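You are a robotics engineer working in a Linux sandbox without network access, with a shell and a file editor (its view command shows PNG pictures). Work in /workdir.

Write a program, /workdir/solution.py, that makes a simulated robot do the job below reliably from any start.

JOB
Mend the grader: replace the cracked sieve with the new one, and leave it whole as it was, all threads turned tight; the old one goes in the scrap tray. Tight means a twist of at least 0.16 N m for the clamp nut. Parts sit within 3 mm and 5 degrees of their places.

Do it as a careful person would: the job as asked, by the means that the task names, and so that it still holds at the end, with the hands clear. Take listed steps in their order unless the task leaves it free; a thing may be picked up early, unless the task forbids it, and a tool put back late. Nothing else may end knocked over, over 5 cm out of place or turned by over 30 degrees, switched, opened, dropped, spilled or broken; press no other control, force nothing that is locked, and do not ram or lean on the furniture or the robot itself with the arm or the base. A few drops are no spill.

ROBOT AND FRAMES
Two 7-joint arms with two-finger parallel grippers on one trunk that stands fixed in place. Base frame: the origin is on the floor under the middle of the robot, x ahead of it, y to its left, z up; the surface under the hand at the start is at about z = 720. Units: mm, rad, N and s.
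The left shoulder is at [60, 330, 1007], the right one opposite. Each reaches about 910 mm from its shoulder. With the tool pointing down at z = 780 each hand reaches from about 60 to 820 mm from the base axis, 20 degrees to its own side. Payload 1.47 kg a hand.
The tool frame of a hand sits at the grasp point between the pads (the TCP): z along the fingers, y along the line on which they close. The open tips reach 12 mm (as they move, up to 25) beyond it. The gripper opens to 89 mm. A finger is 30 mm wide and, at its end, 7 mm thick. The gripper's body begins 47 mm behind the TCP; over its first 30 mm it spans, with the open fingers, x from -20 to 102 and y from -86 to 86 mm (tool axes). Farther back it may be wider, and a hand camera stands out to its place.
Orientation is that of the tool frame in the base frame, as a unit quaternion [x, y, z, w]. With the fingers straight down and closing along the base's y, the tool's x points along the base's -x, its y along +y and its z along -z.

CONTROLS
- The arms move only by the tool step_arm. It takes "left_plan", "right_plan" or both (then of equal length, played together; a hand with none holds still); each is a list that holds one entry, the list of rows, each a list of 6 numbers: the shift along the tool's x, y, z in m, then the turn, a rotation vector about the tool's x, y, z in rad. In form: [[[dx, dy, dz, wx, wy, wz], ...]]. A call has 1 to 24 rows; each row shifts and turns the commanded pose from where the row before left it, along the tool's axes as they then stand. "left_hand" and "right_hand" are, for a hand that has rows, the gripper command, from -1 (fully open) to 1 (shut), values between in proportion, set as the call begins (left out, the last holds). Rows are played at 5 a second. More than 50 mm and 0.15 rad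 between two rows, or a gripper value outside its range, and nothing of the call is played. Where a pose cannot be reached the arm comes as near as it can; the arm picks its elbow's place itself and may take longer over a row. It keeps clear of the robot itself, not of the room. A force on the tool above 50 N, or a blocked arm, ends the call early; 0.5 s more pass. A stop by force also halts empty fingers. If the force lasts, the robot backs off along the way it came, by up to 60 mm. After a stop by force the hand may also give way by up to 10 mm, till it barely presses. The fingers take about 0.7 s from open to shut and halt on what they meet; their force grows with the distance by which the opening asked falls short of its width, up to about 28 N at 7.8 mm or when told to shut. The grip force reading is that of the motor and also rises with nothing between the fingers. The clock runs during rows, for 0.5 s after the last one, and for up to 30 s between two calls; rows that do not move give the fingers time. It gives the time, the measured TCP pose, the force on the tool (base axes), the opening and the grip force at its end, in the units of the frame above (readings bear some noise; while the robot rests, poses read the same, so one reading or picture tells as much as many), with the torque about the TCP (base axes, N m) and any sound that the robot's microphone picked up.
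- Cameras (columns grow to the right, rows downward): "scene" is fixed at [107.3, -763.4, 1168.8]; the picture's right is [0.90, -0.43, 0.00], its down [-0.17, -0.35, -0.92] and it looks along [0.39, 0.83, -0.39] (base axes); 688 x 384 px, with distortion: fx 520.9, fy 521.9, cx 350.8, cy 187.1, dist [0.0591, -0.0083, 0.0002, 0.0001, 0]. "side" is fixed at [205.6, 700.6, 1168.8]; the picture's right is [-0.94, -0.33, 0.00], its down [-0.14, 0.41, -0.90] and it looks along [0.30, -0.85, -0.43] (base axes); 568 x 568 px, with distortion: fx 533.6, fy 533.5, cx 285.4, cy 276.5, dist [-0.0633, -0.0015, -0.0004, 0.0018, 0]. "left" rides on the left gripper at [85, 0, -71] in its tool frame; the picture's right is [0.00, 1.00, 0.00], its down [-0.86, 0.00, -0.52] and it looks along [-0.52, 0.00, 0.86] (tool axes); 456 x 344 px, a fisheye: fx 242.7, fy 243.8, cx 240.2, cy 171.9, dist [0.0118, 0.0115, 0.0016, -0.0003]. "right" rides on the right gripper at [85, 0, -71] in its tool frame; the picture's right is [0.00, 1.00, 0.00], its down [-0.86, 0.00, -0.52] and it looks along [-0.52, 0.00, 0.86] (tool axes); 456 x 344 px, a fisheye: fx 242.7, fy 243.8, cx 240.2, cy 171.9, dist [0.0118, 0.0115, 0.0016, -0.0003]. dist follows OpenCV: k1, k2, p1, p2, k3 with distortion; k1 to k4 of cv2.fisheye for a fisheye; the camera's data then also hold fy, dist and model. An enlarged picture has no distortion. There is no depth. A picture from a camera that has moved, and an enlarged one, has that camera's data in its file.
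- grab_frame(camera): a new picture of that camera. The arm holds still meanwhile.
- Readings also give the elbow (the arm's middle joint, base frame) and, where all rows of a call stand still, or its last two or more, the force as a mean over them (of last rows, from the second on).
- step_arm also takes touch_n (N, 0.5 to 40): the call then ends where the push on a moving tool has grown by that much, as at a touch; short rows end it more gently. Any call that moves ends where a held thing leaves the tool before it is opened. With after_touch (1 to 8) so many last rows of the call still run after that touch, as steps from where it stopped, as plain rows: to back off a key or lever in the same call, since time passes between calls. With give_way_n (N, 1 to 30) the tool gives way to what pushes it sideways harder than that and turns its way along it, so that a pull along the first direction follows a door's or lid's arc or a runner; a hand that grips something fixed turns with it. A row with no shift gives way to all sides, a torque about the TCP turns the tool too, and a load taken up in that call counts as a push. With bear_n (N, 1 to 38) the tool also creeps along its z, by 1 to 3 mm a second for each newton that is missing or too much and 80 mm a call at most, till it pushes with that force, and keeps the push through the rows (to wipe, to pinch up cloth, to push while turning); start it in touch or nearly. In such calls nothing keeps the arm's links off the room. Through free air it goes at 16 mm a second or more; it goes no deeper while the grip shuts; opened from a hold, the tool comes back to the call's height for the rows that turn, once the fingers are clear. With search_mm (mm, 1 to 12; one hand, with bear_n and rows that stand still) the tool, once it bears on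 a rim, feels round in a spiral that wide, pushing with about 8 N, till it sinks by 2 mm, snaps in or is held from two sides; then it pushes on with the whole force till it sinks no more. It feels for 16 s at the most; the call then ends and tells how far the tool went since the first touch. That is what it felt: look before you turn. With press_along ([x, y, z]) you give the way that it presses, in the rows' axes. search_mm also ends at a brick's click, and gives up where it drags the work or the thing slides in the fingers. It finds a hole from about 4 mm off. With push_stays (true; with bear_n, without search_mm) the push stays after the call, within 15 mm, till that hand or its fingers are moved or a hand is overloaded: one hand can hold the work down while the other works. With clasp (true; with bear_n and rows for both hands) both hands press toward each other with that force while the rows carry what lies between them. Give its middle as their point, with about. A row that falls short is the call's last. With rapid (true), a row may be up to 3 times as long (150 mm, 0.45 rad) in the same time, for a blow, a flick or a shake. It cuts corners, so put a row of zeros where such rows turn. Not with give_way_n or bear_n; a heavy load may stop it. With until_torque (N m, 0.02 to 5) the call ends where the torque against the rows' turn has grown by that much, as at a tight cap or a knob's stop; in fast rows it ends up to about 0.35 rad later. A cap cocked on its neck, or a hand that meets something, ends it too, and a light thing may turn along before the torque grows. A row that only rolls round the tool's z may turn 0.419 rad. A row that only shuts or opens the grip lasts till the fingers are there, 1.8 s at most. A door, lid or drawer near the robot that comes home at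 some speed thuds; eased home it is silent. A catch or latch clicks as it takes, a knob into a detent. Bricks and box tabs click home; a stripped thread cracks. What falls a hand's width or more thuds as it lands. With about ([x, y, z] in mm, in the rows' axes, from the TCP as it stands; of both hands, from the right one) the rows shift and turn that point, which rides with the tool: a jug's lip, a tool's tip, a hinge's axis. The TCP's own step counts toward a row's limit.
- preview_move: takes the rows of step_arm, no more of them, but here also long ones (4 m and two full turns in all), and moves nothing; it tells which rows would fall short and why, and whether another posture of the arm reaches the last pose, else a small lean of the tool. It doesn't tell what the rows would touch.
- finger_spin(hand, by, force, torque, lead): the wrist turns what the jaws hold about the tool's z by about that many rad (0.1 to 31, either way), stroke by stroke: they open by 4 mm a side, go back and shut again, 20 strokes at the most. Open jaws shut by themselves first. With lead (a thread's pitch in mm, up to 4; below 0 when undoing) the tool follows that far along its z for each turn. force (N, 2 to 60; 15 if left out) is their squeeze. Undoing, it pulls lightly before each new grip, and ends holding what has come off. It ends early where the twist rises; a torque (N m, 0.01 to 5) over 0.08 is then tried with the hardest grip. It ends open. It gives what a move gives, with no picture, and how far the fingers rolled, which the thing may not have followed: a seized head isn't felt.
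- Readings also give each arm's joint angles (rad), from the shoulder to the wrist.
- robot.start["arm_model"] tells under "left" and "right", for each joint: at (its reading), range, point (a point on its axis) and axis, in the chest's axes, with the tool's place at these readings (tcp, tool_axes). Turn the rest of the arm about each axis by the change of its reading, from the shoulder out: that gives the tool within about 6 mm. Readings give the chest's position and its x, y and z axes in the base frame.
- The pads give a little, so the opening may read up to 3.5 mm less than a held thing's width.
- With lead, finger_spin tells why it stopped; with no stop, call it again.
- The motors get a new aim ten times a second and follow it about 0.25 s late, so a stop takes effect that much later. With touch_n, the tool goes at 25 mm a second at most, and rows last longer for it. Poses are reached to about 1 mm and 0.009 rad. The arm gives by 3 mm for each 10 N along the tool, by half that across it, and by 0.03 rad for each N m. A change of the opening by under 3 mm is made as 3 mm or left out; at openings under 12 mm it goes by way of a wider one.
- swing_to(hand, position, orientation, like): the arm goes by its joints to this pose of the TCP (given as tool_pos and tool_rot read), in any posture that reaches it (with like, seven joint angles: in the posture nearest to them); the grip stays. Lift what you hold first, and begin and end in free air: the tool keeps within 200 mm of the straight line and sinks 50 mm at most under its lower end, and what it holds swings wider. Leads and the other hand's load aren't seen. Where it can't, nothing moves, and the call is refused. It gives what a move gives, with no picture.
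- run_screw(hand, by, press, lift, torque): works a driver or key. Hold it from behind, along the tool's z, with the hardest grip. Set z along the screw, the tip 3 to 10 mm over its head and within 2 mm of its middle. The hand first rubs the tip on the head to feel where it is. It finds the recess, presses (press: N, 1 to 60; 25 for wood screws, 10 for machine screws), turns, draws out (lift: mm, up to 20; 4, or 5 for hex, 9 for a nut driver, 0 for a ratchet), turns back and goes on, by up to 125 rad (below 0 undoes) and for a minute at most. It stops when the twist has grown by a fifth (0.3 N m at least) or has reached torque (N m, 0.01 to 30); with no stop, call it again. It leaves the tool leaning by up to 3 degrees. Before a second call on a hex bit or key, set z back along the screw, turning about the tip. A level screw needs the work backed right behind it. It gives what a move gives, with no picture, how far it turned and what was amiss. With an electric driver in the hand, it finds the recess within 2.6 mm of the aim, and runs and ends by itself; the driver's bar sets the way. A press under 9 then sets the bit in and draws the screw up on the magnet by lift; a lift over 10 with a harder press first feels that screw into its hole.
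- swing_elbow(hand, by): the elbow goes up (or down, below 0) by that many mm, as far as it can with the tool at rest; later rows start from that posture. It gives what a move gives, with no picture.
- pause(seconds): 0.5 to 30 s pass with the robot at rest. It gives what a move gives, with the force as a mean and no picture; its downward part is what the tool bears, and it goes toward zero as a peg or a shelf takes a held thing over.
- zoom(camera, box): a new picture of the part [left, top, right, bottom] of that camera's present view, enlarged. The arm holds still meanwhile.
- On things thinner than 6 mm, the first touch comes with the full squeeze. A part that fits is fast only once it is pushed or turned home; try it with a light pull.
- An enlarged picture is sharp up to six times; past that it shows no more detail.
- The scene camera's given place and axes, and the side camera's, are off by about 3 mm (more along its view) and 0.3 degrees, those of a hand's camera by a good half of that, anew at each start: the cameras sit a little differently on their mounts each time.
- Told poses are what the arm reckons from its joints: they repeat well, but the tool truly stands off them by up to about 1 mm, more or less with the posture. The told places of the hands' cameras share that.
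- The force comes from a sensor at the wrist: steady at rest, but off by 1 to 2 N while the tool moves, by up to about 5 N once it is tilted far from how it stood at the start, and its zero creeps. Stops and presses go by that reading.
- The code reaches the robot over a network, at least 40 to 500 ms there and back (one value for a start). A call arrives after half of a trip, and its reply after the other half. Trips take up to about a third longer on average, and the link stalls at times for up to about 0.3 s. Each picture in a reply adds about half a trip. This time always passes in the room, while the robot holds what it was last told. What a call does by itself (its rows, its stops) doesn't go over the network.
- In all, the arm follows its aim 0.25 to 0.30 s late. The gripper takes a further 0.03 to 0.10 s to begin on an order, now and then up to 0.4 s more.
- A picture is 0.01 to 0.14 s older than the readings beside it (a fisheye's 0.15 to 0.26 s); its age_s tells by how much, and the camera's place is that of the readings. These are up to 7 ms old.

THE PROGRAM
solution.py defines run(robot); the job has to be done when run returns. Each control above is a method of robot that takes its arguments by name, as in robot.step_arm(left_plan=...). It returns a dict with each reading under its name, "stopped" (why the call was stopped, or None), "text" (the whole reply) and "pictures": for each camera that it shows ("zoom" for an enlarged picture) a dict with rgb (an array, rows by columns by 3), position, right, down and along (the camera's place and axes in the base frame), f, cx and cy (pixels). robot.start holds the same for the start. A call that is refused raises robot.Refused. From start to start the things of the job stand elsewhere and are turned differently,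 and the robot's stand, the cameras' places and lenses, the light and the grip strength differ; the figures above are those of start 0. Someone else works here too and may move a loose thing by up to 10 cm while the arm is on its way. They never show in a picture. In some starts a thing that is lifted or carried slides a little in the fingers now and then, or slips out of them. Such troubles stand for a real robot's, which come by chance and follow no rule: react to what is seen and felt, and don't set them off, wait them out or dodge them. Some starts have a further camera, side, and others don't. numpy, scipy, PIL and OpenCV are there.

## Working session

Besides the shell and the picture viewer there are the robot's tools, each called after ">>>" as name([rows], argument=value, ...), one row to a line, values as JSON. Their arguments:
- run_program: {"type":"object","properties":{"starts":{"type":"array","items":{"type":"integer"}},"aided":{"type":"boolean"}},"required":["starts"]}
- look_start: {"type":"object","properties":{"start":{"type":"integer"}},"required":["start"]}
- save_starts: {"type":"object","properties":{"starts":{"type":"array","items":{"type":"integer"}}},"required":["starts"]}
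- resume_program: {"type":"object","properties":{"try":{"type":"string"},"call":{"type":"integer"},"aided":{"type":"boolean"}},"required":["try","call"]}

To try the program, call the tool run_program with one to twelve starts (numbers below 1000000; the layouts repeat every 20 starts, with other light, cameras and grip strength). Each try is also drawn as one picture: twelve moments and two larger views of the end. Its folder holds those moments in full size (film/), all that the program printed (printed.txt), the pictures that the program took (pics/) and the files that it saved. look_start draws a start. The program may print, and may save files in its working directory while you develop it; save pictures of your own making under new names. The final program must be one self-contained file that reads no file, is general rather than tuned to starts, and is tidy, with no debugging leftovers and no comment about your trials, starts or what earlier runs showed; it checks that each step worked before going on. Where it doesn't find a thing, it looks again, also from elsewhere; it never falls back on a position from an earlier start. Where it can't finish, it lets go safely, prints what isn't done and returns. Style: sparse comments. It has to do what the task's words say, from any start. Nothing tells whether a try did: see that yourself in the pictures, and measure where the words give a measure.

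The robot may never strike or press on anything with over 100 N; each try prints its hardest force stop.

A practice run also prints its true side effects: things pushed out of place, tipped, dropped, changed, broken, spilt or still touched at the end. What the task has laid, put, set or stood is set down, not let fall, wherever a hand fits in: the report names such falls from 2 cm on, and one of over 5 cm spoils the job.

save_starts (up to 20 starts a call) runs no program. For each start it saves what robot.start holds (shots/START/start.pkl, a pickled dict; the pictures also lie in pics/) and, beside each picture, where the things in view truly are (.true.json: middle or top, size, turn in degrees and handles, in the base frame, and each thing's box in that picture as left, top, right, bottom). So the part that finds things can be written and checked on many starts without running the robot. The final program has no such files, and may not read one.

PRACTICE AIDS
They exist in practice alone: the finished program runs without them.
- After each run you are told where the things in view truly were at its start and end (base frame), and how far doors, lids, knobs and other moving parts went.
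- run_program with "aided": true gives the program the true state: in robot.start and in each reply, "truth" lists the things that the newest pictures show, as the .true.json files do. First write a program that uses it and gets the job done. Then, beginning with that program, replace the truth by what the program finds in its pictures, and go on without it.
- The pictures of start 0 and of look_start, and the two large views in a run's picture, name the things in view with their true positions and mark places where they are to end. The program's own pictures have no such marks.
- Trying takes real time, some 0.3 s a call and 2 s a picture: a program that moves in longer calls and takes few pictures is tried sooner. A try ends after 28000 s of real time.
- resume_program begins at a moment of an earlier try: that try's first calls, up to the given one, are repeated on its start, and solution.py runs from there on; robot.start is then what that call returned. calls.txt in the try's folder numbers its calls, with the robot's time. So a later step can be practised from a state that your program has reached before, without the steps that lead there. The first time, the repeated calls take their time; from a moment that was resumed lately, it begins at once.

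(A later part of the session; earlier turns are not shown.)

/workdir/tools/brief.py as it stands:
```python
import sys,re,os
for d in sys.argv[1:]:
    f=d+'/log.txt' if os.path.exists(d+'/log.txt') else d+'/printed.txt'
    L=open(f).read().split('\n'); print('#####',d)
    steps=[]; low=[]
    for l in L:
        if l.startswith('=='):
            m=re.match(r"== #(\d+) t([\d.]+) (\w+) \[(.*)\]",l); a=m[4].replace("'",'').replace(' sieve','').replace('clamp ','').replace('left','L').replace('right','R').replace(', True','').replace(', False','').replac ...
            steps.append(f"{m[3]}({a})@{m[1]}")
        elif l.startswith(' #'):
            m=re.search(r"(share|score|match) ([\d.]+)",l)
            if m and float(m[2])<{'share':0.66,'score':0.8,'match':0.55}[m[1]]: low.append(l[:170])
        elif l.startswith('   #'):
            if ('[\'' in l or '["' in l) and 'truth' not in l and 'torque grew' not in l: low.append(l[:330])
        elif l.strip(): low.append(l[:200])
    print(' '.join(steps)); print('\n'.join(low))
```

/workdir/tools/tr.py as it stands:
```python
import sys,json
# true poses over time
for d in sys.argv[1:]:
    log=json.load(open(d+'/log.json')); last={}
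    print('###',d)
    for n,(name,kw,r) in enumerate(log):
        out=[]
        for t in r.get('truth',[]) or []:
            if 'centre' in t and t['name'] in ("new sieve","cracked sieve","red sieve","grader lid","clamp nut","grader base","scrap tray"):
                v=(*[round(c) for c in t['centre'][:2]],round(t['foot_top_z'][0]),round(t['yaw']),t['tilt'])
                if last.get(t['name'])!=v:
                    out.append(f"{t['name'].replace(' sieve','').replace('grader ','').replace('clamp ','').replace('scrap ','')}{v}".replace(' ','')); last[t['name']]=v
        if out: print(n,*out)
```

>>> run_program(starts=[20,21,22,23,25,26,28,29,31,37,39,51], aided=true)

```text
start 20: the program ran to its end; ended at 619 s after 332 calls; force stops 0; side effects: none; picture: runs/025_start20/film.png
truly, at the start (base frame, mm): green sieve middle [507.0, -100.0, 759.0], turned -90.0 degrees; blue sieve middle [507.0, -100.0, 780.0], turned -90.0 degrees; new sieve middle [407.0, -279.0, 733.0], turned 169.0 degrees; red sieve middle [507.0, -100.0, 822.0], turned -90.0 degrees; grader lid middle [507.0, -100.0, 844.0], turned -90.0 degrees; clamp nut middle [507.0, -100.0, 869.0], turned -90.0 degrees; cracked sieve middle [507.0, -100.0, 801.0], turned -90.0 degrees; scrap tray top [424.0, 149.0, 724.0], turned -106.0 degrees; scrap tray middle [424.0, 149.0, 737.0], turned -106.0 degrees; spindle middle [597.0, 325.0, 765.0], turned -90.0 degrees; grader base middle [507.0, -100.0, 795.0], turned -90.0 degrees; thumb nut middle [447.0, 330.0, 728.0], turned -90.0 degrees; blue plug middle [488.0, -474.0, 726.0], turned 0.0 degrees; red plug middle [394.0, -446.0, 726.0], turned 0.0 degrees; die block middle [597.0, 365.0, 738.0], turned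 -90.0 degrees; thumb nut middle [447.0, 410.0, 728.0], turned -90.0 degrees
truly, at the end (base frame, mm): green sieve middle [507.0, -100.0, 759.0], turned -90.0 degrees; blue sieve middle [507.0, -100.0, 780.0], turned -90.0 degrees; new sieve middle [507.0, -101.0, 801.0], turned -91.0 degrees; red sieve middle [507.0, -101.0, 822.0], turned -90.0 degrees; grader lid middle [507.0, -100.0, 844.0], turned -90.0 degrees; clamp nut middle [507.0, -100.0, 868.0], turned -104.0 degrees; cracked sieve middle [429.0, 150.0, 737.0], turned -65.0 degrees; scrap tray top [424.0, 149.0, 724.0], turned -106.0 degrees; red plug middle [394.0, -446.0, 726.0], turned 0.0 degrees; thumb nut middle [447.0, 410.0, 728.0], turned -90.0 degrees; black plug middle [347.0, -556.0, 726.0], turned 0.0 degrees; thumb nut middle [447.0, 330.0, 728.0], turned -90.0 degrees; blue plug middle [488.0, -474.0, 726.0], turned 0.0 degrees; spindle middle [597.0, 325.0, 765.0], turned -90.0 degrees; cup die middle [597.0, 410.0, 756.0], turned -90.0 degrees; green plug middle [441.0, -647.0, 726.0], turned 0.0 degrees
The grader is mended.

start 21: the program ran to its end; ended at 647 s after 322 calls; force stops 0; side effects: none; picture: runs/025_start21/film.png
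truly, at the start (base frame, mm): green sieve middle [607.0, 50.0, 759.0], turned -90.0 degrees; blue sieve middle [607.0, 50.0, 780.0], turned -90.0 degrees; new sieve middle [506.0, -111.0, 733.0], turned -163.0 degrees; red sieve middle [607.0, 50.0, 822.0], turned -90.0 degrees; grader lid middle [607.0, 50.0, 844.0], turned -90.0 degrees; clamp nut middle [607.0, 50.0, 869.0], turned -90.0 degrees; cracked sieve middle [607.0, 50.0, 801.0], turned -90.0 degrees; scrap tray top [706.0, 242.0, 724.0], turned -87.0 degrees; red plug middle [494.0, -296.0, 726.0], turned 0.0 degrees; blue plug middle [588.0, -324.0, 726.0], turned 0.0 degrees; grader base middle [607.0, 50.0, 795.0], turned -90.0 degrees; black plug middle [447.0, -406.0, 726.0], turned 0.0 degrees; thumb nut middle [547.0, 480.0, 728.0], turned -90.0 degrees; scrap tray middle [706.0, 242.0, 737.0], turned -87.0 degrees; spindle middle [697.0, 475.0, 765.0], turned -90.0 degrees
truly, at the end (base frame, mm): green sieve middle [607.0, 50.0, 759.0], turned -90.0 degrees; blue sieve middle [607.0, 50.0, 780.0], turned -90.0 degrees; new sieve middle [607.0, 49.0, 801.0], turned -89.0 degrees; red sieve middle [608.0, 49.0, 822.0], turned -90.0 degrees; grader lid middle [608.0, 49.0, 844.0], turned -89.0 degrees; clamp nut middle [607.0, 50.0, 868.0], turned -101.0 degrees; cracked sieve middle [709.0, 244.0, 737.0], turned -70.0 degrees; scrap tray top [706.0, 242.0, 724.0], turned -87.0 degrees; black plug middle [447.0, -406.0, 726.0], turned 0.0 degrees; red plug middle [494.0, -296.0, 726.0], turned 0.0 degrees; thumb nut middle [547.0, 480.0, 728.0], turned -90.0 degrees; green plug middle [541.0, -497.0, 726.0], turned 0.0 degrees; thumb nut middle [547.0, 560.0, 728.0], turned -90.0 degrees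; blue plug middle [588.0, -324.0, 726.0], turned 0.0 degrees; spindle middle [697.0, 475.0, 765.0], turned -90.0 degrees
The grader is mended.

start 22: the program ran to its end; ended at 593 s after 325 calls; force stops 0; side effects: none; picture: runs/025_start22/film.png
truly, at the start (base frame, mm): green sieve middle [557.0, -100.0, 759.0], turned -90.0 degrees; blue sieve middle [557.0, -100.0, 780.0], turned -90.0 degrees; new sieve middle [539.0, -283.0, 733.0], turned 38.0 degrees; red sieve middle [557.0, -100.0, 822.0], turned -90.0 degrees; grader lid middle [557.0, -100.0, 844.0], turned -90.0 degrees; clamp nut middle [557.0, -100.0, 869.0], turned -90.0 degrees; cracked sieve middle [557.0, -100.0, 801.0], turned -90.0 degrees; scrap tray top [594.0, 114.0, 724.0], turned -55.0 degrees; scrap tray middle [594.0, 114.0, 737.0], turned -55.0 degrees; thumb nut middle [497.0, 330.0, 728.0], turned -90.0 degrees; spindle middle [647.0, 325.0, 765.0], turned -90.0 degrees; grader base middle [557.0, -100.0, 795.0], turned -90.0 degrees; red plug middle [444.0, -446.0, 726.0], turned 0.0 degrees; thumb nut middle [497.0, 410.0, 728.0], turned -90.0 degrees; die block middle [647.0, 365.0, 738.0], turned -90.0 degrees; blue plug middle [538.0, -474.0, 726.0], turned 0.0 degrees
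truly, at the end (base frame, mm): green sieve middle [557.0, -100.0, 759.0], turned -90.0 degrees; blue sieve middle [557.0, -100.0, 780.0], turned -90.0 degrees; new sieve middle [558.0, -100.0, 801.0], turned -90.0 degrees; red sieve middle [558.0, -99.0, 822.0], turned -91.0 degrees; grader lid middle [557.0, -100.0, 844.0], turned -91.0 degrees; clamp nut middle [557.0, -100.0, 868.0], turned -94.0 degrees; cracked sieve middle [598.0, 116.0, 737.0], turned -72.0 degrees; scrap tray top [594.0, 114.0, 724.0], turned -55.0 degrees; red plug middle [444.0, -446.0, 726.0], turned 0.0 degrees; black plug middle [397.0, -556.0, 726.0], turned 0.0 degrees; thumb nut middle [497.0, 410.0, 728.0], turned -90.0 degrees; thumb nut middle [497.0, 330.0, 728.0], turned -90.0 degrees; blue plug middle [538.0, -474.0, 726.0], turned 0.0 degrees; green plug middle [491.0, -647.0, 726.0], turned 0.0 degrees; spindle middle [647.0, 325.0, 765.0], turned -90.0 degrees; cup die middle [647.0, 410.0, 756.0], turned -90.0 degrees
The grader is mended.

start 23: the program ran to its end; ended at 743 s after 363 calls; force stops 0; side effects: none; picture: runs/025_start23/film.png
truly, at the start (base frame, mm): green sieve middle [507.0, 100.0, 759.0], turned -90.0 degrees; blue sieve middle [507.0, 100.0, 780.0], turned -90.0 degrees; new sieve middle [420.0, -80.0, 733.0], turned -98.0 degrees; red sieve middle [507.0, 100.0, 822.0], turned -90.0 degrees; grader lid middle [507.0, 100.0, 844.0], turned -90.0 degrees; clamp nut middle [507.0, 100.0, 869.0], turned -90.0 degrees; cracked sieve middle [507.0, 100.0, 801.0], turned -90.0 degrees; scrap tray top [504.0, 317.0, 724.0], turned -56.0 degrees; red plug middle [394.0, -246.0, 726.0], turned 0.0 degrees; grader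 base middle [507.0, 100.0, 795.0], turned -90.0 degrees; scrap tray middle [504.0, 317.0, 737.0], turned -56.0 degrees; blue plug middle [488.0, -274.0, 726.0], turned 0.0 degrees; black plug middle [347.0, -356.0, 726.0], turned 0.0 degrees
truly, at the end (base frame, mm): green sieve middle [507.0, 100.0, 759.0], turned -90.0 degrees; blue sieve middle [507.0, 100.0, 780.0], turned -90.0 degrees; new sieve middle [507.0, 99.0, 801.0], turned -90.0 degrees; red sieve middle [508.0, 100.0, 822.0], turned -89.0 degrees; grader lid middle [508.0, 100.0, 844.0], turned -89.0 degrees; clamp nut middle [507.0, 100.0, 868.0], turned -108.0 degrees; cracked sieve middle [505.0, 320.0, 737.0], turned -64.0 degrees; scrap tray top [504.0, 317.0, 724.0], turned -56.0 degrees; black plug middle [347.0, -356.0, 726.0], turned 0.0 degrees; green plug middle [441.0, -446.0, 726.0], turned 0.0 degrees; thumb nut middle [447.0, 530.0, 728.0], turned -90.0 degrees; red plug middle [394.0, -246.0, 726.0], turned 0.0 degrees; scrap tray middle [504.0, 317.0, 737.0], turned -56.0 degrees; thumb nut middle [447.0, 610.0, 728.0], turned -90.0 degrees; blue plug middle [488.0, -274.0, 726.0], turned 0.0 degrees; spindle middle [597.0, 525.0, 765.0], turned -90.0 degrees
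Looking again: the new sieve has left the fingers.
Looking again: the red sieve is not where it was.
The grader is mended.

start 25: the program ran to its end; ended at 396 s after 199 calls; force stops 0; side effects: none; picture: runs/025_start25/film.png
truly, at the start (base frame, mm): green sieve middle [607.0, -100.0, 759.0], turned -90.0 degrees; blue sieve middle [607.0, -100.0, 780.0], turned -90.0 degrees; new sieve middle [586.0, -285.0, 733.0], turned -95.0 degrees; red sieve middle [607.0, -100.0, 822.0], turned -90.0 degrees; grader lid middle [607.0, -100.0, 844.0], turned -90.0 degrees; clamp nut middle [607.0, -100.0, 869.0], turned -90.0 degrees; cracked sieve middle [607.0, -100.0, 801.0], turned -90.0 degrees; scrap tray top [616.0, 163.0, 724.0], turned -95.0 degrees; scrap tray middle [616.0, 163.0, 737.0], turned -95.0 degrees; grader base middle [607.0, -100.0, 795.0], turned -90.0 degrees; red plug middle [494.0, -446.0, 726.0], turned 0.0 degrees; thumb nut middle [547.0, 330.0, 728.0], turned -90.0 degrees
truly, at the end (base frame, mm): green sieve middle [617.0, -114.0, 759.0], turned 122.0 degrees; blue sieve middle [617.0, -114.0, 780.0], turned 121.0 degrees; new sieve middle [586.0, -285.0, 733.0], turned -95.0 degrees; red sieve middle [617.0, -114.0, 822.0], turned 122.0 degrees; grader lid middle [618.0, -114.0, 844.0], turned 122.0 degrees; clamp nut middle [617.0, -114.0, 876.0], turned 117.0 degrees; cracked sieve middle [618.0, -114.0, 801.0], turned 121.0 degrees; scrap tray top [616.0, 163.0, 724.0], turned -95.0 degrees; red plug middle [494.0, -446.0, 726.0], turned 0.0 degrees; blue plug middle [588.0, -474.0, 726.0], turned 0.0 degrees; black plug middle [447.0, -556.0, 726.0], turned 0.0 degrees; thumb nut middle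 [547.0, 410.0, 728.0], turned -90.0 degrees; green plug middle [541.0, -647.0, 726.0], turned 0.0 degrees; thumb nut middle [547.0, 330.0, 728.0], turned -90.0 degrees; grader base middle [617.0, -114.0, 795.0], turned 123.0 degrees; spindle middle [697.0, 325.0, 765.0], turned -90.0 degrees
Looking again: the clamp nut sticks on the post.
Looking again: the fingers did not get the lid.
Looking again: the fingers met something above the red sieve.
Stopped: the red sieve was not found.
Not done: red sieve to the table, cracked sieve to the tray, new sieve to the post, red sieve to the post, lid to the post, clamp nut to the post

start 26: the program ran to its end; ended at 624 s after 331 calls; force stops 0; side effects: none; picture: runs/025_start26/film.png
truly, at the start (base frame, mm): green sieve middle [557.0, -50.0, 759.0], turned -90.0 degrees; blue sieve middle [557.0, -50.0, 780.0], turned -90.0 degrees; new sieve middle [526.0, -248.0, 733.0], turned -154.0 degrees; red sieve middle [557.0, -50.0, 822.0], turned -90.0 degrees; grader lid middle [557.0, -50.0, 844.0], turned -90.0 degrees; clamp nut middle [557.0, -50.0, 869.0], turned -90.0 degrees; cracked sieve middle [557.0, -50.0, 801.0], turned -90.0 degrees; scrap tray top [480.0, 197.0, 724.0], turned -109.0 degrees; scrap tray middle [480.0, 197.0, 737.0], turned -109.0 degrees; red plug middle [444.0, -396.0, 726.0], turned 0.0 degrees; grader base middle [557.0, -50.0, 795.0], turned -90.0 degrees; blue plug middle [538.0, -424.0, 726.0], turned 0.0 degrees; spindle middle [647.0, 375.0, 765.0], turned -90.0 degrees; thumb nut middle [497.0, 380.0, 728.0], turned -90.0 degrees; black plug middle [397.0, -506.0, 726.0], turned 0.0 degrees
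truly, at the end (base frame, mm): green sieve middle [557.0, -50.0, 759.0], turned -90.0 degrees; blue sieve middle [557.0, -50.0, 780.0], turned -90.0 degrees; new sieve middle [557.0, -50.0, 801.0], turned -92.0 degrees; red sieve middle [557.0, -50.0, 822.0], turned -90.0 degrees; grader lid middle [557.0, -50.0, 844.0], turned -92.0 degrees; clamp nut middle [557.0, -50.0, 868.0], turned -100.0 degrees; cracked sieve middle [482.0, 198.0, 737.0], turned -71.0 degrees; scrap tray top [480.0, 197.0, 724.0], turned -109.0 degrees; black plug middle [397.0, -506.0, 726.0], turned 0.0 degrees; red plug middle [444.0, -396.0, 726.0], turned 0.0 degrees; thumb nut middle [497.0, 460.0, 728.0], turned -90.0 degrees; thumb nut middle [497.0, 380.0, 728.0], turned -90.0 degrees; blue plug middle [538.0, -424.0, 726.0], turned 0.0 degrees; green plug middle [491.0, -597.0, 726.0], turned 0.0 degrees; spindle middle [647.0, 375.0, 765.0], turned -90.0 degrees; scrap tray middle [480.0, 197.0, 737.0], turned -109.0 degrees
The grader is mended.

start 28: the program ran to its end; ended at 763 s after 335 calls; force stops 0; side effects: none; picture: runs/025_start28/film.png
truly, at the start (base frame, mm): green sieve middle [507.0, 50.0, 759.0], turned -90.0 degrees; blue sieve middle [507.0, 50.0, 780.0], turned -90.0 degrees; new sieve middle [513.0, -142.0, 733.0], turned 142.0 degrees; red sieve middle [507.0, 50.0, 822.0], turned -90.0 degrees; grader lid middle [507.0, 50.0, 844.0], turned -90.0 degrees; clamp nut middle [507.0, 50.0, 869.0], turned -90.0 degrees; cracked sieve middle [507.0, 50.0, 801.0], turned -90.0 degrees; scrap tray top [536.0, 288.0, 724.0], turned -69.0 degrees; scrap tray middle [536.0, 288.0, 737.0], turned -69.0 degrees; spindle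 middle [597.0, 475.0, 765.0], turned -90.0 degrees; grader base middle [507.0, 50.0, 795.0], turned -90.0 degrees; thumb nut middle [447.0, 480.0, 728.0], turned -90.0 degrees; die block middle [597.0, 515.0, 738.0], turned -90.0 degrees; red plug middle [394.0, -296.0, 726.0], turned 0.0 degrees; cup die middle [597.0, 560.0, 756.0], turned -90.0 degrees; thumb nut middle [447.0, 560.0, 728.0], turned -90.0 degrees
truly, at the end (base frame, mm): green sieve middle [507.0, 49.0, 759.0], turned -91.0 degrees; blue sieve middle [507.0, 49.0, 780.0], turned -91.0 degrees; new sieve middle [507.0, 49.0, 801.0], turned -91.0 degrees; red sieve middle [507.0, 49.0, 822.0], turned -91.0 degrees; grader lid middle [507.0, 49.0, 844.0], turned -90.0 degrees; clamp nut middle [507.0, 49.0, 868.0], turned -8.0 degrees; cracked sieve middle [538.0, 288.0, 737.0], turned -65.0 degrees; scrap tray top [536.0, 288.0, 724.0], turned -69.0 degrees; black plug middle [347.0, -406.0, 726.0], turned 0.0 degrees; thumb nut middle [447.0, 480.0, 728.0], turned -90.0 degrees; green plug middle [441.0, -497.0, 726.0], turned 0.0 degrees; red plug middle [394.0, -296.0, 726.0], turned 0.0 degrees; thumb nut middle [447.0, 560.0, 728.0], turned -90.0 degrees; blue plug middle [488.0, -324.0, 726.0], turned 0.0 degrees; spindle middle [597.0, 475.0, 765.0], turned -90.0 degrees; scrap tray middle [536.0, 288.0, 737.0], turned -69.0 degrees
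Looking again: the new sieve is not where it was.
The grader is mended.

start 29: the program ran to its end; ended at 727 s after 324 calls; force stops 0; side effects: none; picture: runs/025_start29/film.png
truly, at the start (base frame, mm): green sieve middle [607.0, -50.0, 759.0], turned -90.0 degrees; blue sieve middle [607.0, -50.0, 780.0], turned -90.0 degrees; new sieve middle [528.0, -236.0, 733.0], turned -33.0 degrees; red sieve middle [607.0, -50.0, 822.0], turned -90.0 degrees; grader lid middle [607.0, -50.0, 844.0], turned -90.0 degrees; clamp nut middle [607.0, -50.0, 869.0], turned -90.0 degrees; cracked sieve middle [607.0, -50.0, 801.0], turned -90.0 degrees; scrap tray top [654.0, 194.0, 724.0], turned -53.0 degrees; scrap tray middle [654.0, 194.0, 737.0], turned -53.0 degrees; grader base middle [607.0, -50.0, 795.0], turned -90.0 degrees; thumb nut middle [547.0, 380.0, 728.0], turned -90.0 degrees; red plug middle [494.0, -396.0, 726.0], turned 0.0 degrees; spindle middle [697.0, 375.0, 765.0], turned -90.0 degrees
truly, at the end (base frame, mm): green sieve middle [607.0, -50.0, 759.0], turned -90.0 degrees; blue sieve middle [607.0, -50.0, 780.0], turned -90.0 degrees; new sieve middle [607.0, -50.0, 801.0], turned -90.0 degrees; red sieve middle [607.0, -50.0, 822.0], turned -90.0 degrees; grader lid middle [606.0, -50.0, 844.0], turned -90.0 degrees; clamp nut middle [607.0, -50.0, 868.0], turned -97.0 degrees; cracked sieve middle [655.0, 195.0, 737.0], turned -73.0 degrees; scrap tray top [654.0, 194.0, 724.0], turned -53.0 degrees; black plug middle [447.0, -506.0, 726.0], turned 0.0 degrees; red plug middle [494.0, -396.0, 726.0], turned 0.0 degrees; thumb nut middle [547.0, 460.0, 728.0], turned -90.0 degrees; thumb nut middle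 [547.0, 380.0, 728.0], turned -90.0 degrees; blue plug middle [588.0, -424.0, 726.0], turned 0.0 degrees; green plug middle [541.0, -597.0, 726.0], turned 0.0 degrees; spindle middle [697.0, 375.0, 765.0], turned -90.0 degrees; cup die middle [697.0, 460.0, 756.0], turned -90.0 degrees
The grader is mended.

start 31: the program ran to its end; ended at 613 s after 332 calls; force stops 0; side effects: none; picture: runs/025_start31/film.png
truly, at the start (base frame, mm): green sieve middle [507.0, 0.0, 759.0], turned -90.0 degrees; blue sieve middle [507.0, 0.0, 780.0], turned -90.0 degrees; new sieve middle [438.0, -189.0, 733.0], turned 100.0 degrees; red sieve middle [507.0, 0.0, 822.0], turned -90.0 degrees; grader lid middle [507.0, 0.0, 844.0], turned -90.0 degrees; clamp nut middle [507.0, 0.0, 869.0], turned -90.0 degrees; cracked sieve middle [507.0, 0.0, 801.0], turned -90.0 degrees; scrap tray top [560.0, 235.0, 724.0], turned -50.0 degrees; grader base middle [507.0, 0.0, 795.0], turned -90.0 degrees; red plug middle [394.0, -346.0, 726.0], turned 0.0 degrees; scrap tray middle [560.0, 235.0, 737.0], turned -50.0 degrees; blue plug middle [488.0, -374.0, 726.0], turned 0.0 degrees
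truly, at the end (base frame, mm): green sieve middle [507.0, 0.0, 759.0], turned -90.0 degrees; blue sieve middle [507.0, 0.0, 780.0], turned -90.0 degrees; new sieve middle [508.0, 0.0, 801.0], turned -92.0 degrees; red sieve middle [508.0, 0.0, 822.0], turned -90.0 degrees; grader lid middle [508.0, 0.0, 844.0], turned -90.0 degrees; clamp nut middle [507.0, 0.0, 868.0], turned 22.0 degrees; cracked sieve middle [564.0, 238.0, 737.0], turned -72.0 degrees; scrap tray top [560.0, 235.0, 724.0], turned -50.0 degrees; black plug middle [347.0, -456.0, 726.0], turned 0.0 degrees; red plug middle [394.0, -346.0, 726.0], turned 0.0 degrees; thumb nut middle [447.0, 430.0, 728.0], turned -90.0 degrees; thumb nut middle [447.0, 510.0, 728.0], turned -90.0 degrees; green plug middle [441.0, -547.0, 726.0], turned 0.0 degrees; blue plug middle [488.0, -374.0, 726.0], turned 0.0 degrees; spindle middle [597.0, 425.0, 765.0], turned -90.0 degrees; cup die middle [597.0, 510.0, 756.0], turned -90.0 degrees
Looking again: the red sieve has left the fingers.
The grader is mended.

start 37: the program ran to its end; ended at 722 s after 345 calls; force stops 0; side effects: none; picture: runs/025_start37/film.png
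truly, at the start (base frame, mm): green sieve middle [607.0, -100.0, 759.0], turned -90.0 degrees; blue sieve middle [607.0, -100.0, 780.0], turned -90.0 degrees; new sieve middle [610.0, -300.0, 733.0], turned -29.0 degrees; red sieve middle [607.0, -100.0, 822.0], turned -90.0 degrees; grader lid middle [607.0, -100.0, 844.0], turned -90.0 degrees; clamp nut middle [607.0, -100.0, 869.0], turned -90.0 degrees; cracked sieve middle [607.0, -100.0, 801.0], turned -90.0 degrees; scrap tray top [560.0, 170.0, 724.0], turned -77.0 degrees; scrap tray middle [560.0, 170.0, 737.0], turned -77.0 degrees; grader base middle [607.0, -100.0, 795.0], turned -90.0 degrees; red plug middle [494.0, -446.0, 726.0], turned 0.0 degrees; thumb nut middle [547.0, 330.0, 728.0], turned -90.0 degrees; spindle middle [697.0, 325.0, 765.0], turned -90.0 degrees; blue plug middle [588.0, -474.0, 726.0], turned 0.0 degrees
truly, at the end (base frame, mm): green sieve middle [607.0, -100.0, 759.0], turned -90.0 degrees; blue sieve middle [607.0, -100.0, 780.0], turned -90.0 degrees; new sieve middle [607.0, -100.0, 801.0], turned -88.0 degrees; red sieve middle [607.0, -100.0, 822.0], turned -90.0 degrees; grader lid middle [607.0, -100.0, 844.0], turned -91.0 degrees; clamp nut middle [607.0, -100.0, 868.0], turned -118.0 degrees; cracked sieve middle [563.0, 170.0, 737.0], turned 10.0 degrees; scrap tray top [560.0, 170.0, 724.0], turned -77.0 degrees; red plug middle [494.0, -446.0, 726.0], turned 0.0 degrees; black plug middle [447.0, -556.0, 726.0], turned 0.0 degrees; thumb nut middle [547.0, 410.0, 728.0], turned -90.0 degrees; thumb nut middle [547.0, 330.0, 728.0], turned -90.0 degrees; blue plug middle [588.0, -474.0, 726.0], turned 0.0 degrees; green plug middle [541.0, -647.0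, 726.0], turned 0.0 degrees; spindle middle [697.0, 325.0, 765.0], turned -90.0 degrees; cup die middle [697.0, 410.0, 756.0], turned -90.0 degrees
Looking again: the clamp nut is not where it was.
The grader is mended.

start 39: the program ran to its end; ended at 663 s after 357 calls; force stops 0; side effects: none; picture: runs/025_start39/film.png
truly, at the start (base frame, mm): green sieve middle [507.0, -50.0, 759.0], turned -90.0 degrees; blue sieve middle [507.0, -50.0, 780.0], turned -90.0 degrees; new sieve middle [440.0, -228.0, 733.0], turned 122.0 degrees; red sieve middle [507.0, -50.0, 822.0], turned -90.0 degrees; grader lid middle [507.0, -50.0, 844.0], turned -90.0 degrees; clamp nut middle [507.0, -50.0, 869.0], turned -90.0 degrees; cracked sieve middle [507.0, -50.0, 801.0], turned -90.0 degrees; scrap tray top [427.0, 127.0, 724.0], turned -94.0 degrees; scrap tray middle [427.0, 127.0, 737.0], turned -94.0 degrees; grader base middle [507.0, -50.0, 795.0], turned -90.0 degrees; spindle middle [597.0, 375.0, 765.0], turned -90.0 degrees; thumb nut middle [447.0, 380.0, 728.0], turned -90.0 degrees; leaflet middle [759.0, -57.0, 853.0], turned -79.0 degrees; red plug middle [394.0, -396.0, 726.0], turned 0.0 degrees
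truly, at the end (base frame, mm): green sieve middle [507.0, -50.0, 759.0], turned -90.0 degrees; blue sieve middle [507.0, -50.0, 780.0], turned -90.0 degrees; new sieve middle [507.0, -50.0, 801.0], turned -90.0 degrees; red sieve middle [507.0, -50.0, 822.0], turned -90.0 degrees; grader lid middle [507.0, -50.0, 844.0], turned -90.0 degrees; clamp nut middle [507.0, -50.0, 868.0], turned -94.0 degrees; cracked sieve middle [431.0, 127.0, 737.0], turned -68.0 degrees; scrap tray top [427.0, 127.0, 724.0], turned -94.0 degrees; red plug middle [394.0, -396.0, 726.0], turned 0.0 degrees; black plug middle [347.0, -506.0, 726.0], turned 0.0 degrees; thumb nut middle [447.0, 460.0, 728.0], turned -90.0 degrees; thumb nut middle [447.0, 380.0, 728.0], turned -90.0 degrees; blue plug middle [488.0, -424.0, 726.0], turned 0.0 degrees; green plug middle [441.0, -596.0, 726.0], turned 0.0 degrees; spindle middle [597.0, 375.0, 765.0], turned -90.0 degrees; cup die middle [597.0, 460.0, 756.0], turned -90.0 degrees
Looking again: the red sieve has left the fingers.
Looking again: the red sieve has left the fingers.
The grader is mended.

start 51: the program ran to its end; ended at 726 s after 326 calls; force stops 0; side effects: none; picture: runs/025_start51/film.png
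truly, at the start (base frame, mm): green sieve middle [507.0, 0.0, 759.0], turned -90.0 degrees; blue sieve middle [507.0, 0.0, 780.0], turned -90.0 degrees; new sieve middle [438.0, -189.0, 733.0], turned 100.0 degrees; red sieve middle [507.0, 0.0, 822.0], turned -90.0 degrees; grader lid middle [507.0, 0.0, 844.0], turned -90.0 degrees; clamp nut middle [507.0, 0.0, 869.0], turned -90.0 degrees; cracked sieve middle [507.0, 0.0, 801.0], turned -90.0 degrees; scrap tray top [560.0, 235.0, 724.0], turned -50.0 degrees; grader base middle [507.0, 0.0, 795.0], turned -90.0 degrees; scrap tray middle [560.0, 235.0, 737.0], turned -50.0 degrees; red plug middle [394.0, -346.0, 726.0], turned 0.0 degrees
truly, at the end (base frame, mm): green sieve middle [507.0, 0.0, 759.0], turned -90.0 degrees; blue sieve middle [507.0, -1.0, 780.0], turned -90.0 degrees; new sieve middle [507.0, 0.0, 801.0], turned -89.0 degrees; red sieve middle [507.0, 0.0, 822.0], turned -90.0 degrees; grader lid middle [507.0, 0.0, 844.0], turned -89.0 degrees; clamp nut middle [507.0, 0.0, 868.0], turned -99.0 degrees; cracked sieve middle [563.0, 236.0, 737.0], turned -66.0 degrees; scrap tray top [560.0, 235.0, 724.0], turned -50.0 degrees; black plug middle [347.0, -456.0, 726.0], turned 0.0 degrees; red plug middle [394.0, -346.0, 726.0], turned 0.0 degrees; thumb nut middle [447.0, 430.0, 728.0], turned -90.0 degrees; thumb nut middle [447.0, 510.0, 728.0], turned -90.0 degrees; green plug middle [441.0, -546.0, 726.0], turned 0.0 degrees; blue plug middle [488.0, -374.0, 726.0], turned 0.0 degrees; spindle middle [597.0, 425.0, 765.0], turned -90.0 degrees; cup die middle [597.0, 510.0, 756.0], turned -90.0 degrees
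The grader is mended.
```

```bash
cd /workdir && python tools/brief.py runs/025_start25 | grep -v "fit NUT" | cut -c1-400; python tools/tr.py runs/025_start25 | cut -c1-200 | head -90
```

```text
##### runs/025_start25
find(scrap tray)@8 find(new)@8 calibrate(R)@8 take(R.nut)@20 unscrew(R)@28 let_go()@109 find(nut)@113 take(R.lid)@120 let_go()@154 find(lid)@155 take(R.red)@171 let_go()@176 find(red)@177 let_go()@199
Looking again: the clamp nut sticks on the post.
 #115 seek NUT span 130 -> [734.75 -121.36 718.60 | 0.0 0.0 0.0] score 0.32
 #115 seek NUT span 6 -> [610.75 -105.36 857.10 | 0.0 0.0 25.8] score 0.22
 #117 seek NUT span 190 -> [740.75 -143.36 718.60 | 0.0 0.0 0.0] score 0.56
 #117 seek NUT span 6 -> [610.75 -105.36 857.10 | 0.0 0.0 25.8] score 0.38
 #120 seek NUT span 450 -> [756.75 -248.36 718.60 | 0.0 0.0 51.6] score 0.73
 #120 seek NUT span 6 -> [606.75 -107.36 857.10 | 0.0 0.0 25.8] score 0.20
 #123 fit BASE [606.75 -101.36 718.60 | 0.0 0.0 0.0] -> [609.11 -102.29 718.60 | 0.0 0.0 -0.0] share 0.34
 #135 fit BASE [620.00 -106.00 718.60 | 0.0 0.0 0.0] -> [618.70 -112.77 718.60 | 0.0 -0.0 0.0] share 0.14
Looking again: the fingers did not get the lid.
 #157 seek LID span 130 -> [590.65 -240.55 718.60 | 0.0 0.0 0.0] score 0.13
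 #157 seek LID span 6 -> [616.58 -121.13 828.60 | 0.0 0.0 0.0] score 0.07
 #159 seek LID span 190 -> [584.65 -284.55 718.60 | 0.0 0.0 0.0] score 0.45
 #159 seek LID span 6 -> [618.58 -113.13 828.60 | 0.0 0.0 0.0] score 0.13
 #162 seek LID span 450 -> [586.65 -285.55 718.60 | 0.0 0.0 0.0] score 0.40
 #162 seek LID span 6 -> [616.58 -115.13 828.60 | 0.0 0.0 0.0] score 0.00
 #165 seek LID span 450 -> [583.65 -282.55 718.60 | 0.0 0.0 0.0] score 0.50
 #165 seek LID span 6 -> [612.58 -117.13 828.60 | 0.0 0.0 0.0] score 0.06
 #168 seek LID span 450 -> [595.65 -312.55 718.60 | 0.0 0.0 0.0] score 0.44
 #168 seek LID span 6 -> [620.58 -119.13 828.60 | 0.0 0.0 0.0] score 0.11
 #171 seek LID span 6 -> [614.58 -115.13 828.60 | 0.0 0.0 0.0] score 0.12
 #174 hole_yaw -17.0 match 0.07
Looking again: the fingers met something above the red sieve.
 #179 seek RED span 130 -> [518.63 -68.33 718.60 | 0.0 0.0 0.0] score 0.10
 #179 seek RED span 6 -> [618.81 -115.05 807.60 | 0.0 0.0 0.0] score 0.51
 #181 seek RED span 190 -> [586.63 -284.33 718.60 | 0.0 0.0 0.0] score 0.40
 #181 seek RED span 6 -> [616.81 -115.05 807.60 | 0.0 0.0 0.0] score 0.27
 #184 seek RED span 450 -> [589.63 -291.33 718.60 | 0.0 0.0 0.0] score 0.48
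 #184 seek RED span 6 -> [620.81 -117.05 807.60 | 0.0 0.0 0.0] score 0.56
 #187 seek RED span 450 -> [586.63 -285.33 718.60 | 0.0 0.0 0.0] score 0.51
 #187 seek RED span 6 -> [616.81 -115.05 807.60 | 0.0 0.0 0.0] score 0.40
 #190 seek RED span 450 -> [586.63 -291.33 718.60 | 0.0 0.0 0.0] score 0.42
 #190 seek RED span 6 -> [618.81 -117.05 807.60 | 0.0 0.0 0.0] score 0.36
 #193 seek RED span 450 -> [586.63 -285.33 718.60 | 0.0 0.0 0.0] score 0.57
 #193 seek RED span 6 -> [614.81 -117.05 807.60 | 0.0 0.0 0.0] score 0.33
 #196 seek RED span 450 -> [658.63 -213.33 718.60 | 0.0 0.0 0.0] score 0.29
 #196 seek RED span 6 -> [620.81 -119.05 807.60 | 0.0 0.0 0.0] score 0.55
 #199 seek RED span 450 -> [583.63 -285.33 718.60 | 0.0 0.0 0.0] score 0.51
 #199 seek RED span 6 -> [616.81 -113.05 807.60 | 0.0 0.0 0.0] score 0.65
Stopped: the red sieve was not found.
Not done: red sieve to the table, cracked sieve to the tray, new sieve to the post, red sieve to the post, lid to the post, clamp nut to the post
### runs/025_start25
0 new(586,-285,720,-95,0) red(607,-100,809,-90,0) lid(607,-100,830,-90,0) nut(607,-100,859,-90,0) cracked(607,-100,788,-90,0) tray(616,163,720,-95,0) base(607,-100,720,-90,0)
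34 nut(607,-100,859,-38,0)
36 nut(607,-100,860,-174,0)
41 nut(607,-100,860,100,0)
42 nut(607,-100,861,100,0)
46 nut(607,-100,861,15,0)
51 nut(607,-100,862,-69,0)
56 nut(607,-100,863,-154,0)
61 nut(607,-100,864,121,0)
66 nut(607,-100,865,36,0)
71 nut(607,-100,866,-50,0)
76 red(622,-105,809,46,0) lid(622,-105,830,47,0) nut(623,-102,870,96,0) cracked(622,-105,788,46,0) base(622,-106,720,47,0)
77 nut(625,-101,861,99,16)
78 red(618,-112,808,43,3) lid(617,-113,829,44,3) nut(616,-115,866,-151,3) cracked(619,-111,787,43,3) base(619,-112,719,44,3)
79 red(621,-107,809,43,1) lid(621,-107,830,44,1) nut(621,-107,865,178,1) cracked(621,-107,788,43,1) base(621,-108,720,44,1)
80 red(619,-106,808,43,2) lid(618,-105,829,44,2) nut(617,-105,866,178,2) cracked(619,-106,787,43,2) base(620,-107,719,44,2)
81 red(618,-105,808,44,3) lid(617,-104,829,44,3) nut(616,-104,866,179,3) cracked(619,-105,787,43,3) base(619,-106,719,44,3)
82 red(612,-101,807,44,6) lid(610,-100,828,45,6) nut(608,-99,867,179,6) cracked(614,-102,786,44,6) base(615,-103,717,45,6)
83 red(595,-92,809,90,2) lid(596,-93,830,90,2) nut(597,-93,867,97,2) cracked(594,-92,788,89,2) base(595,-92,719,90,2)
84 red(592,-91,809,90,0) lid(592,-91,830,90,0) nut(593,-91,866,96,0) cracked(592,-92,788,89,0) base(593,-91,720,90,0)
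90 red(592,-92,809,90,0) lid(592,-93,830,90,0) nut(593,-93,866,97,1) base(593,-92,720,90,0)
91 red(592,-93,809,90,1) lid(592,-93,830,90,1) cracked(592,-92,788,89,1) base(593,-92,720,90,1)
92 red(592,-93,809,89,1) nut(593,-93,866,96,0)
93 red(592,-92,809,89,0) lid(592,-92,830,90,0) nut(593,-92,866,96,0) cracked(592,-92,788,89,0) base(593,-92,720,90,0)
95 red(596,-92,809,89,1) lid(597,-92,830,90,1) nut(597,-92,866,-149,1) cracked(595,-92,788,89,1) base(595,-92,719,90,1)
96 red(597,-92,809,89,2) lid(597,-92,830,90,2) nut(598,-92,866,-149,2) cracked(596,-92,788,89,2) base(596,-92,719,90,2)
97 red(598,-92,809,89,2) lid(598,-92,830,90,2) nut(599,-92,866,-149,2)
98 red(604,-92,808,89,5) lid(605,-92,829,90,5) nut(608,-92,866,-149,5) cracked(602,-92,787,89,5) base(600,-92,718,90,5)
99 red(618,-112,809,123,1) lid(618,-112,830,123,1) nut(617,-111,867,126,1) cracked(618,-112,788,122,1) base(617,-113,719,123,1)
100 red(618,-114,809,123,0) lid(618,-114,830,123,0) nut(618,-115,866,125,0) cracked(618,-114,788,122,0) base(618,-115,720,123,0)
103 nut(618,-114,866,121,0)
105 nut(618,-114,866,117,0) base(618,-114,720,123,0)
106 red(620,-111,808,122,2) lid(621,-111,829,123,2) nut(621,-110,867,117,2) cracked(620,-112,787,122,2) base(619,-112,719,123,2)
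107 lid(620,-110,829,123,2) nut(620,-110,867,117,2) cracked(619,-112,787,122,2)
108 cracked(619,-111,787,122,2) base(618,-112,719,123,2)
109 red(619,-112,809,122,1) lid(620,-112,830,122,1) nut(620,-112,866,116,1) cracked(619,-113,788,121,1) base(618,-113,719,123,1)
110 red(619,-113,809,122,1) base(618,-113,720,123,1)
111 red(617,-114,809,122,0) lid(617,-114,830,122,0) nut(617,-114,866,117,0) cracked(618,-114,788,121,0) base(617,-114,720,123,0)
176 lid(618,-114,830,122,0)
```

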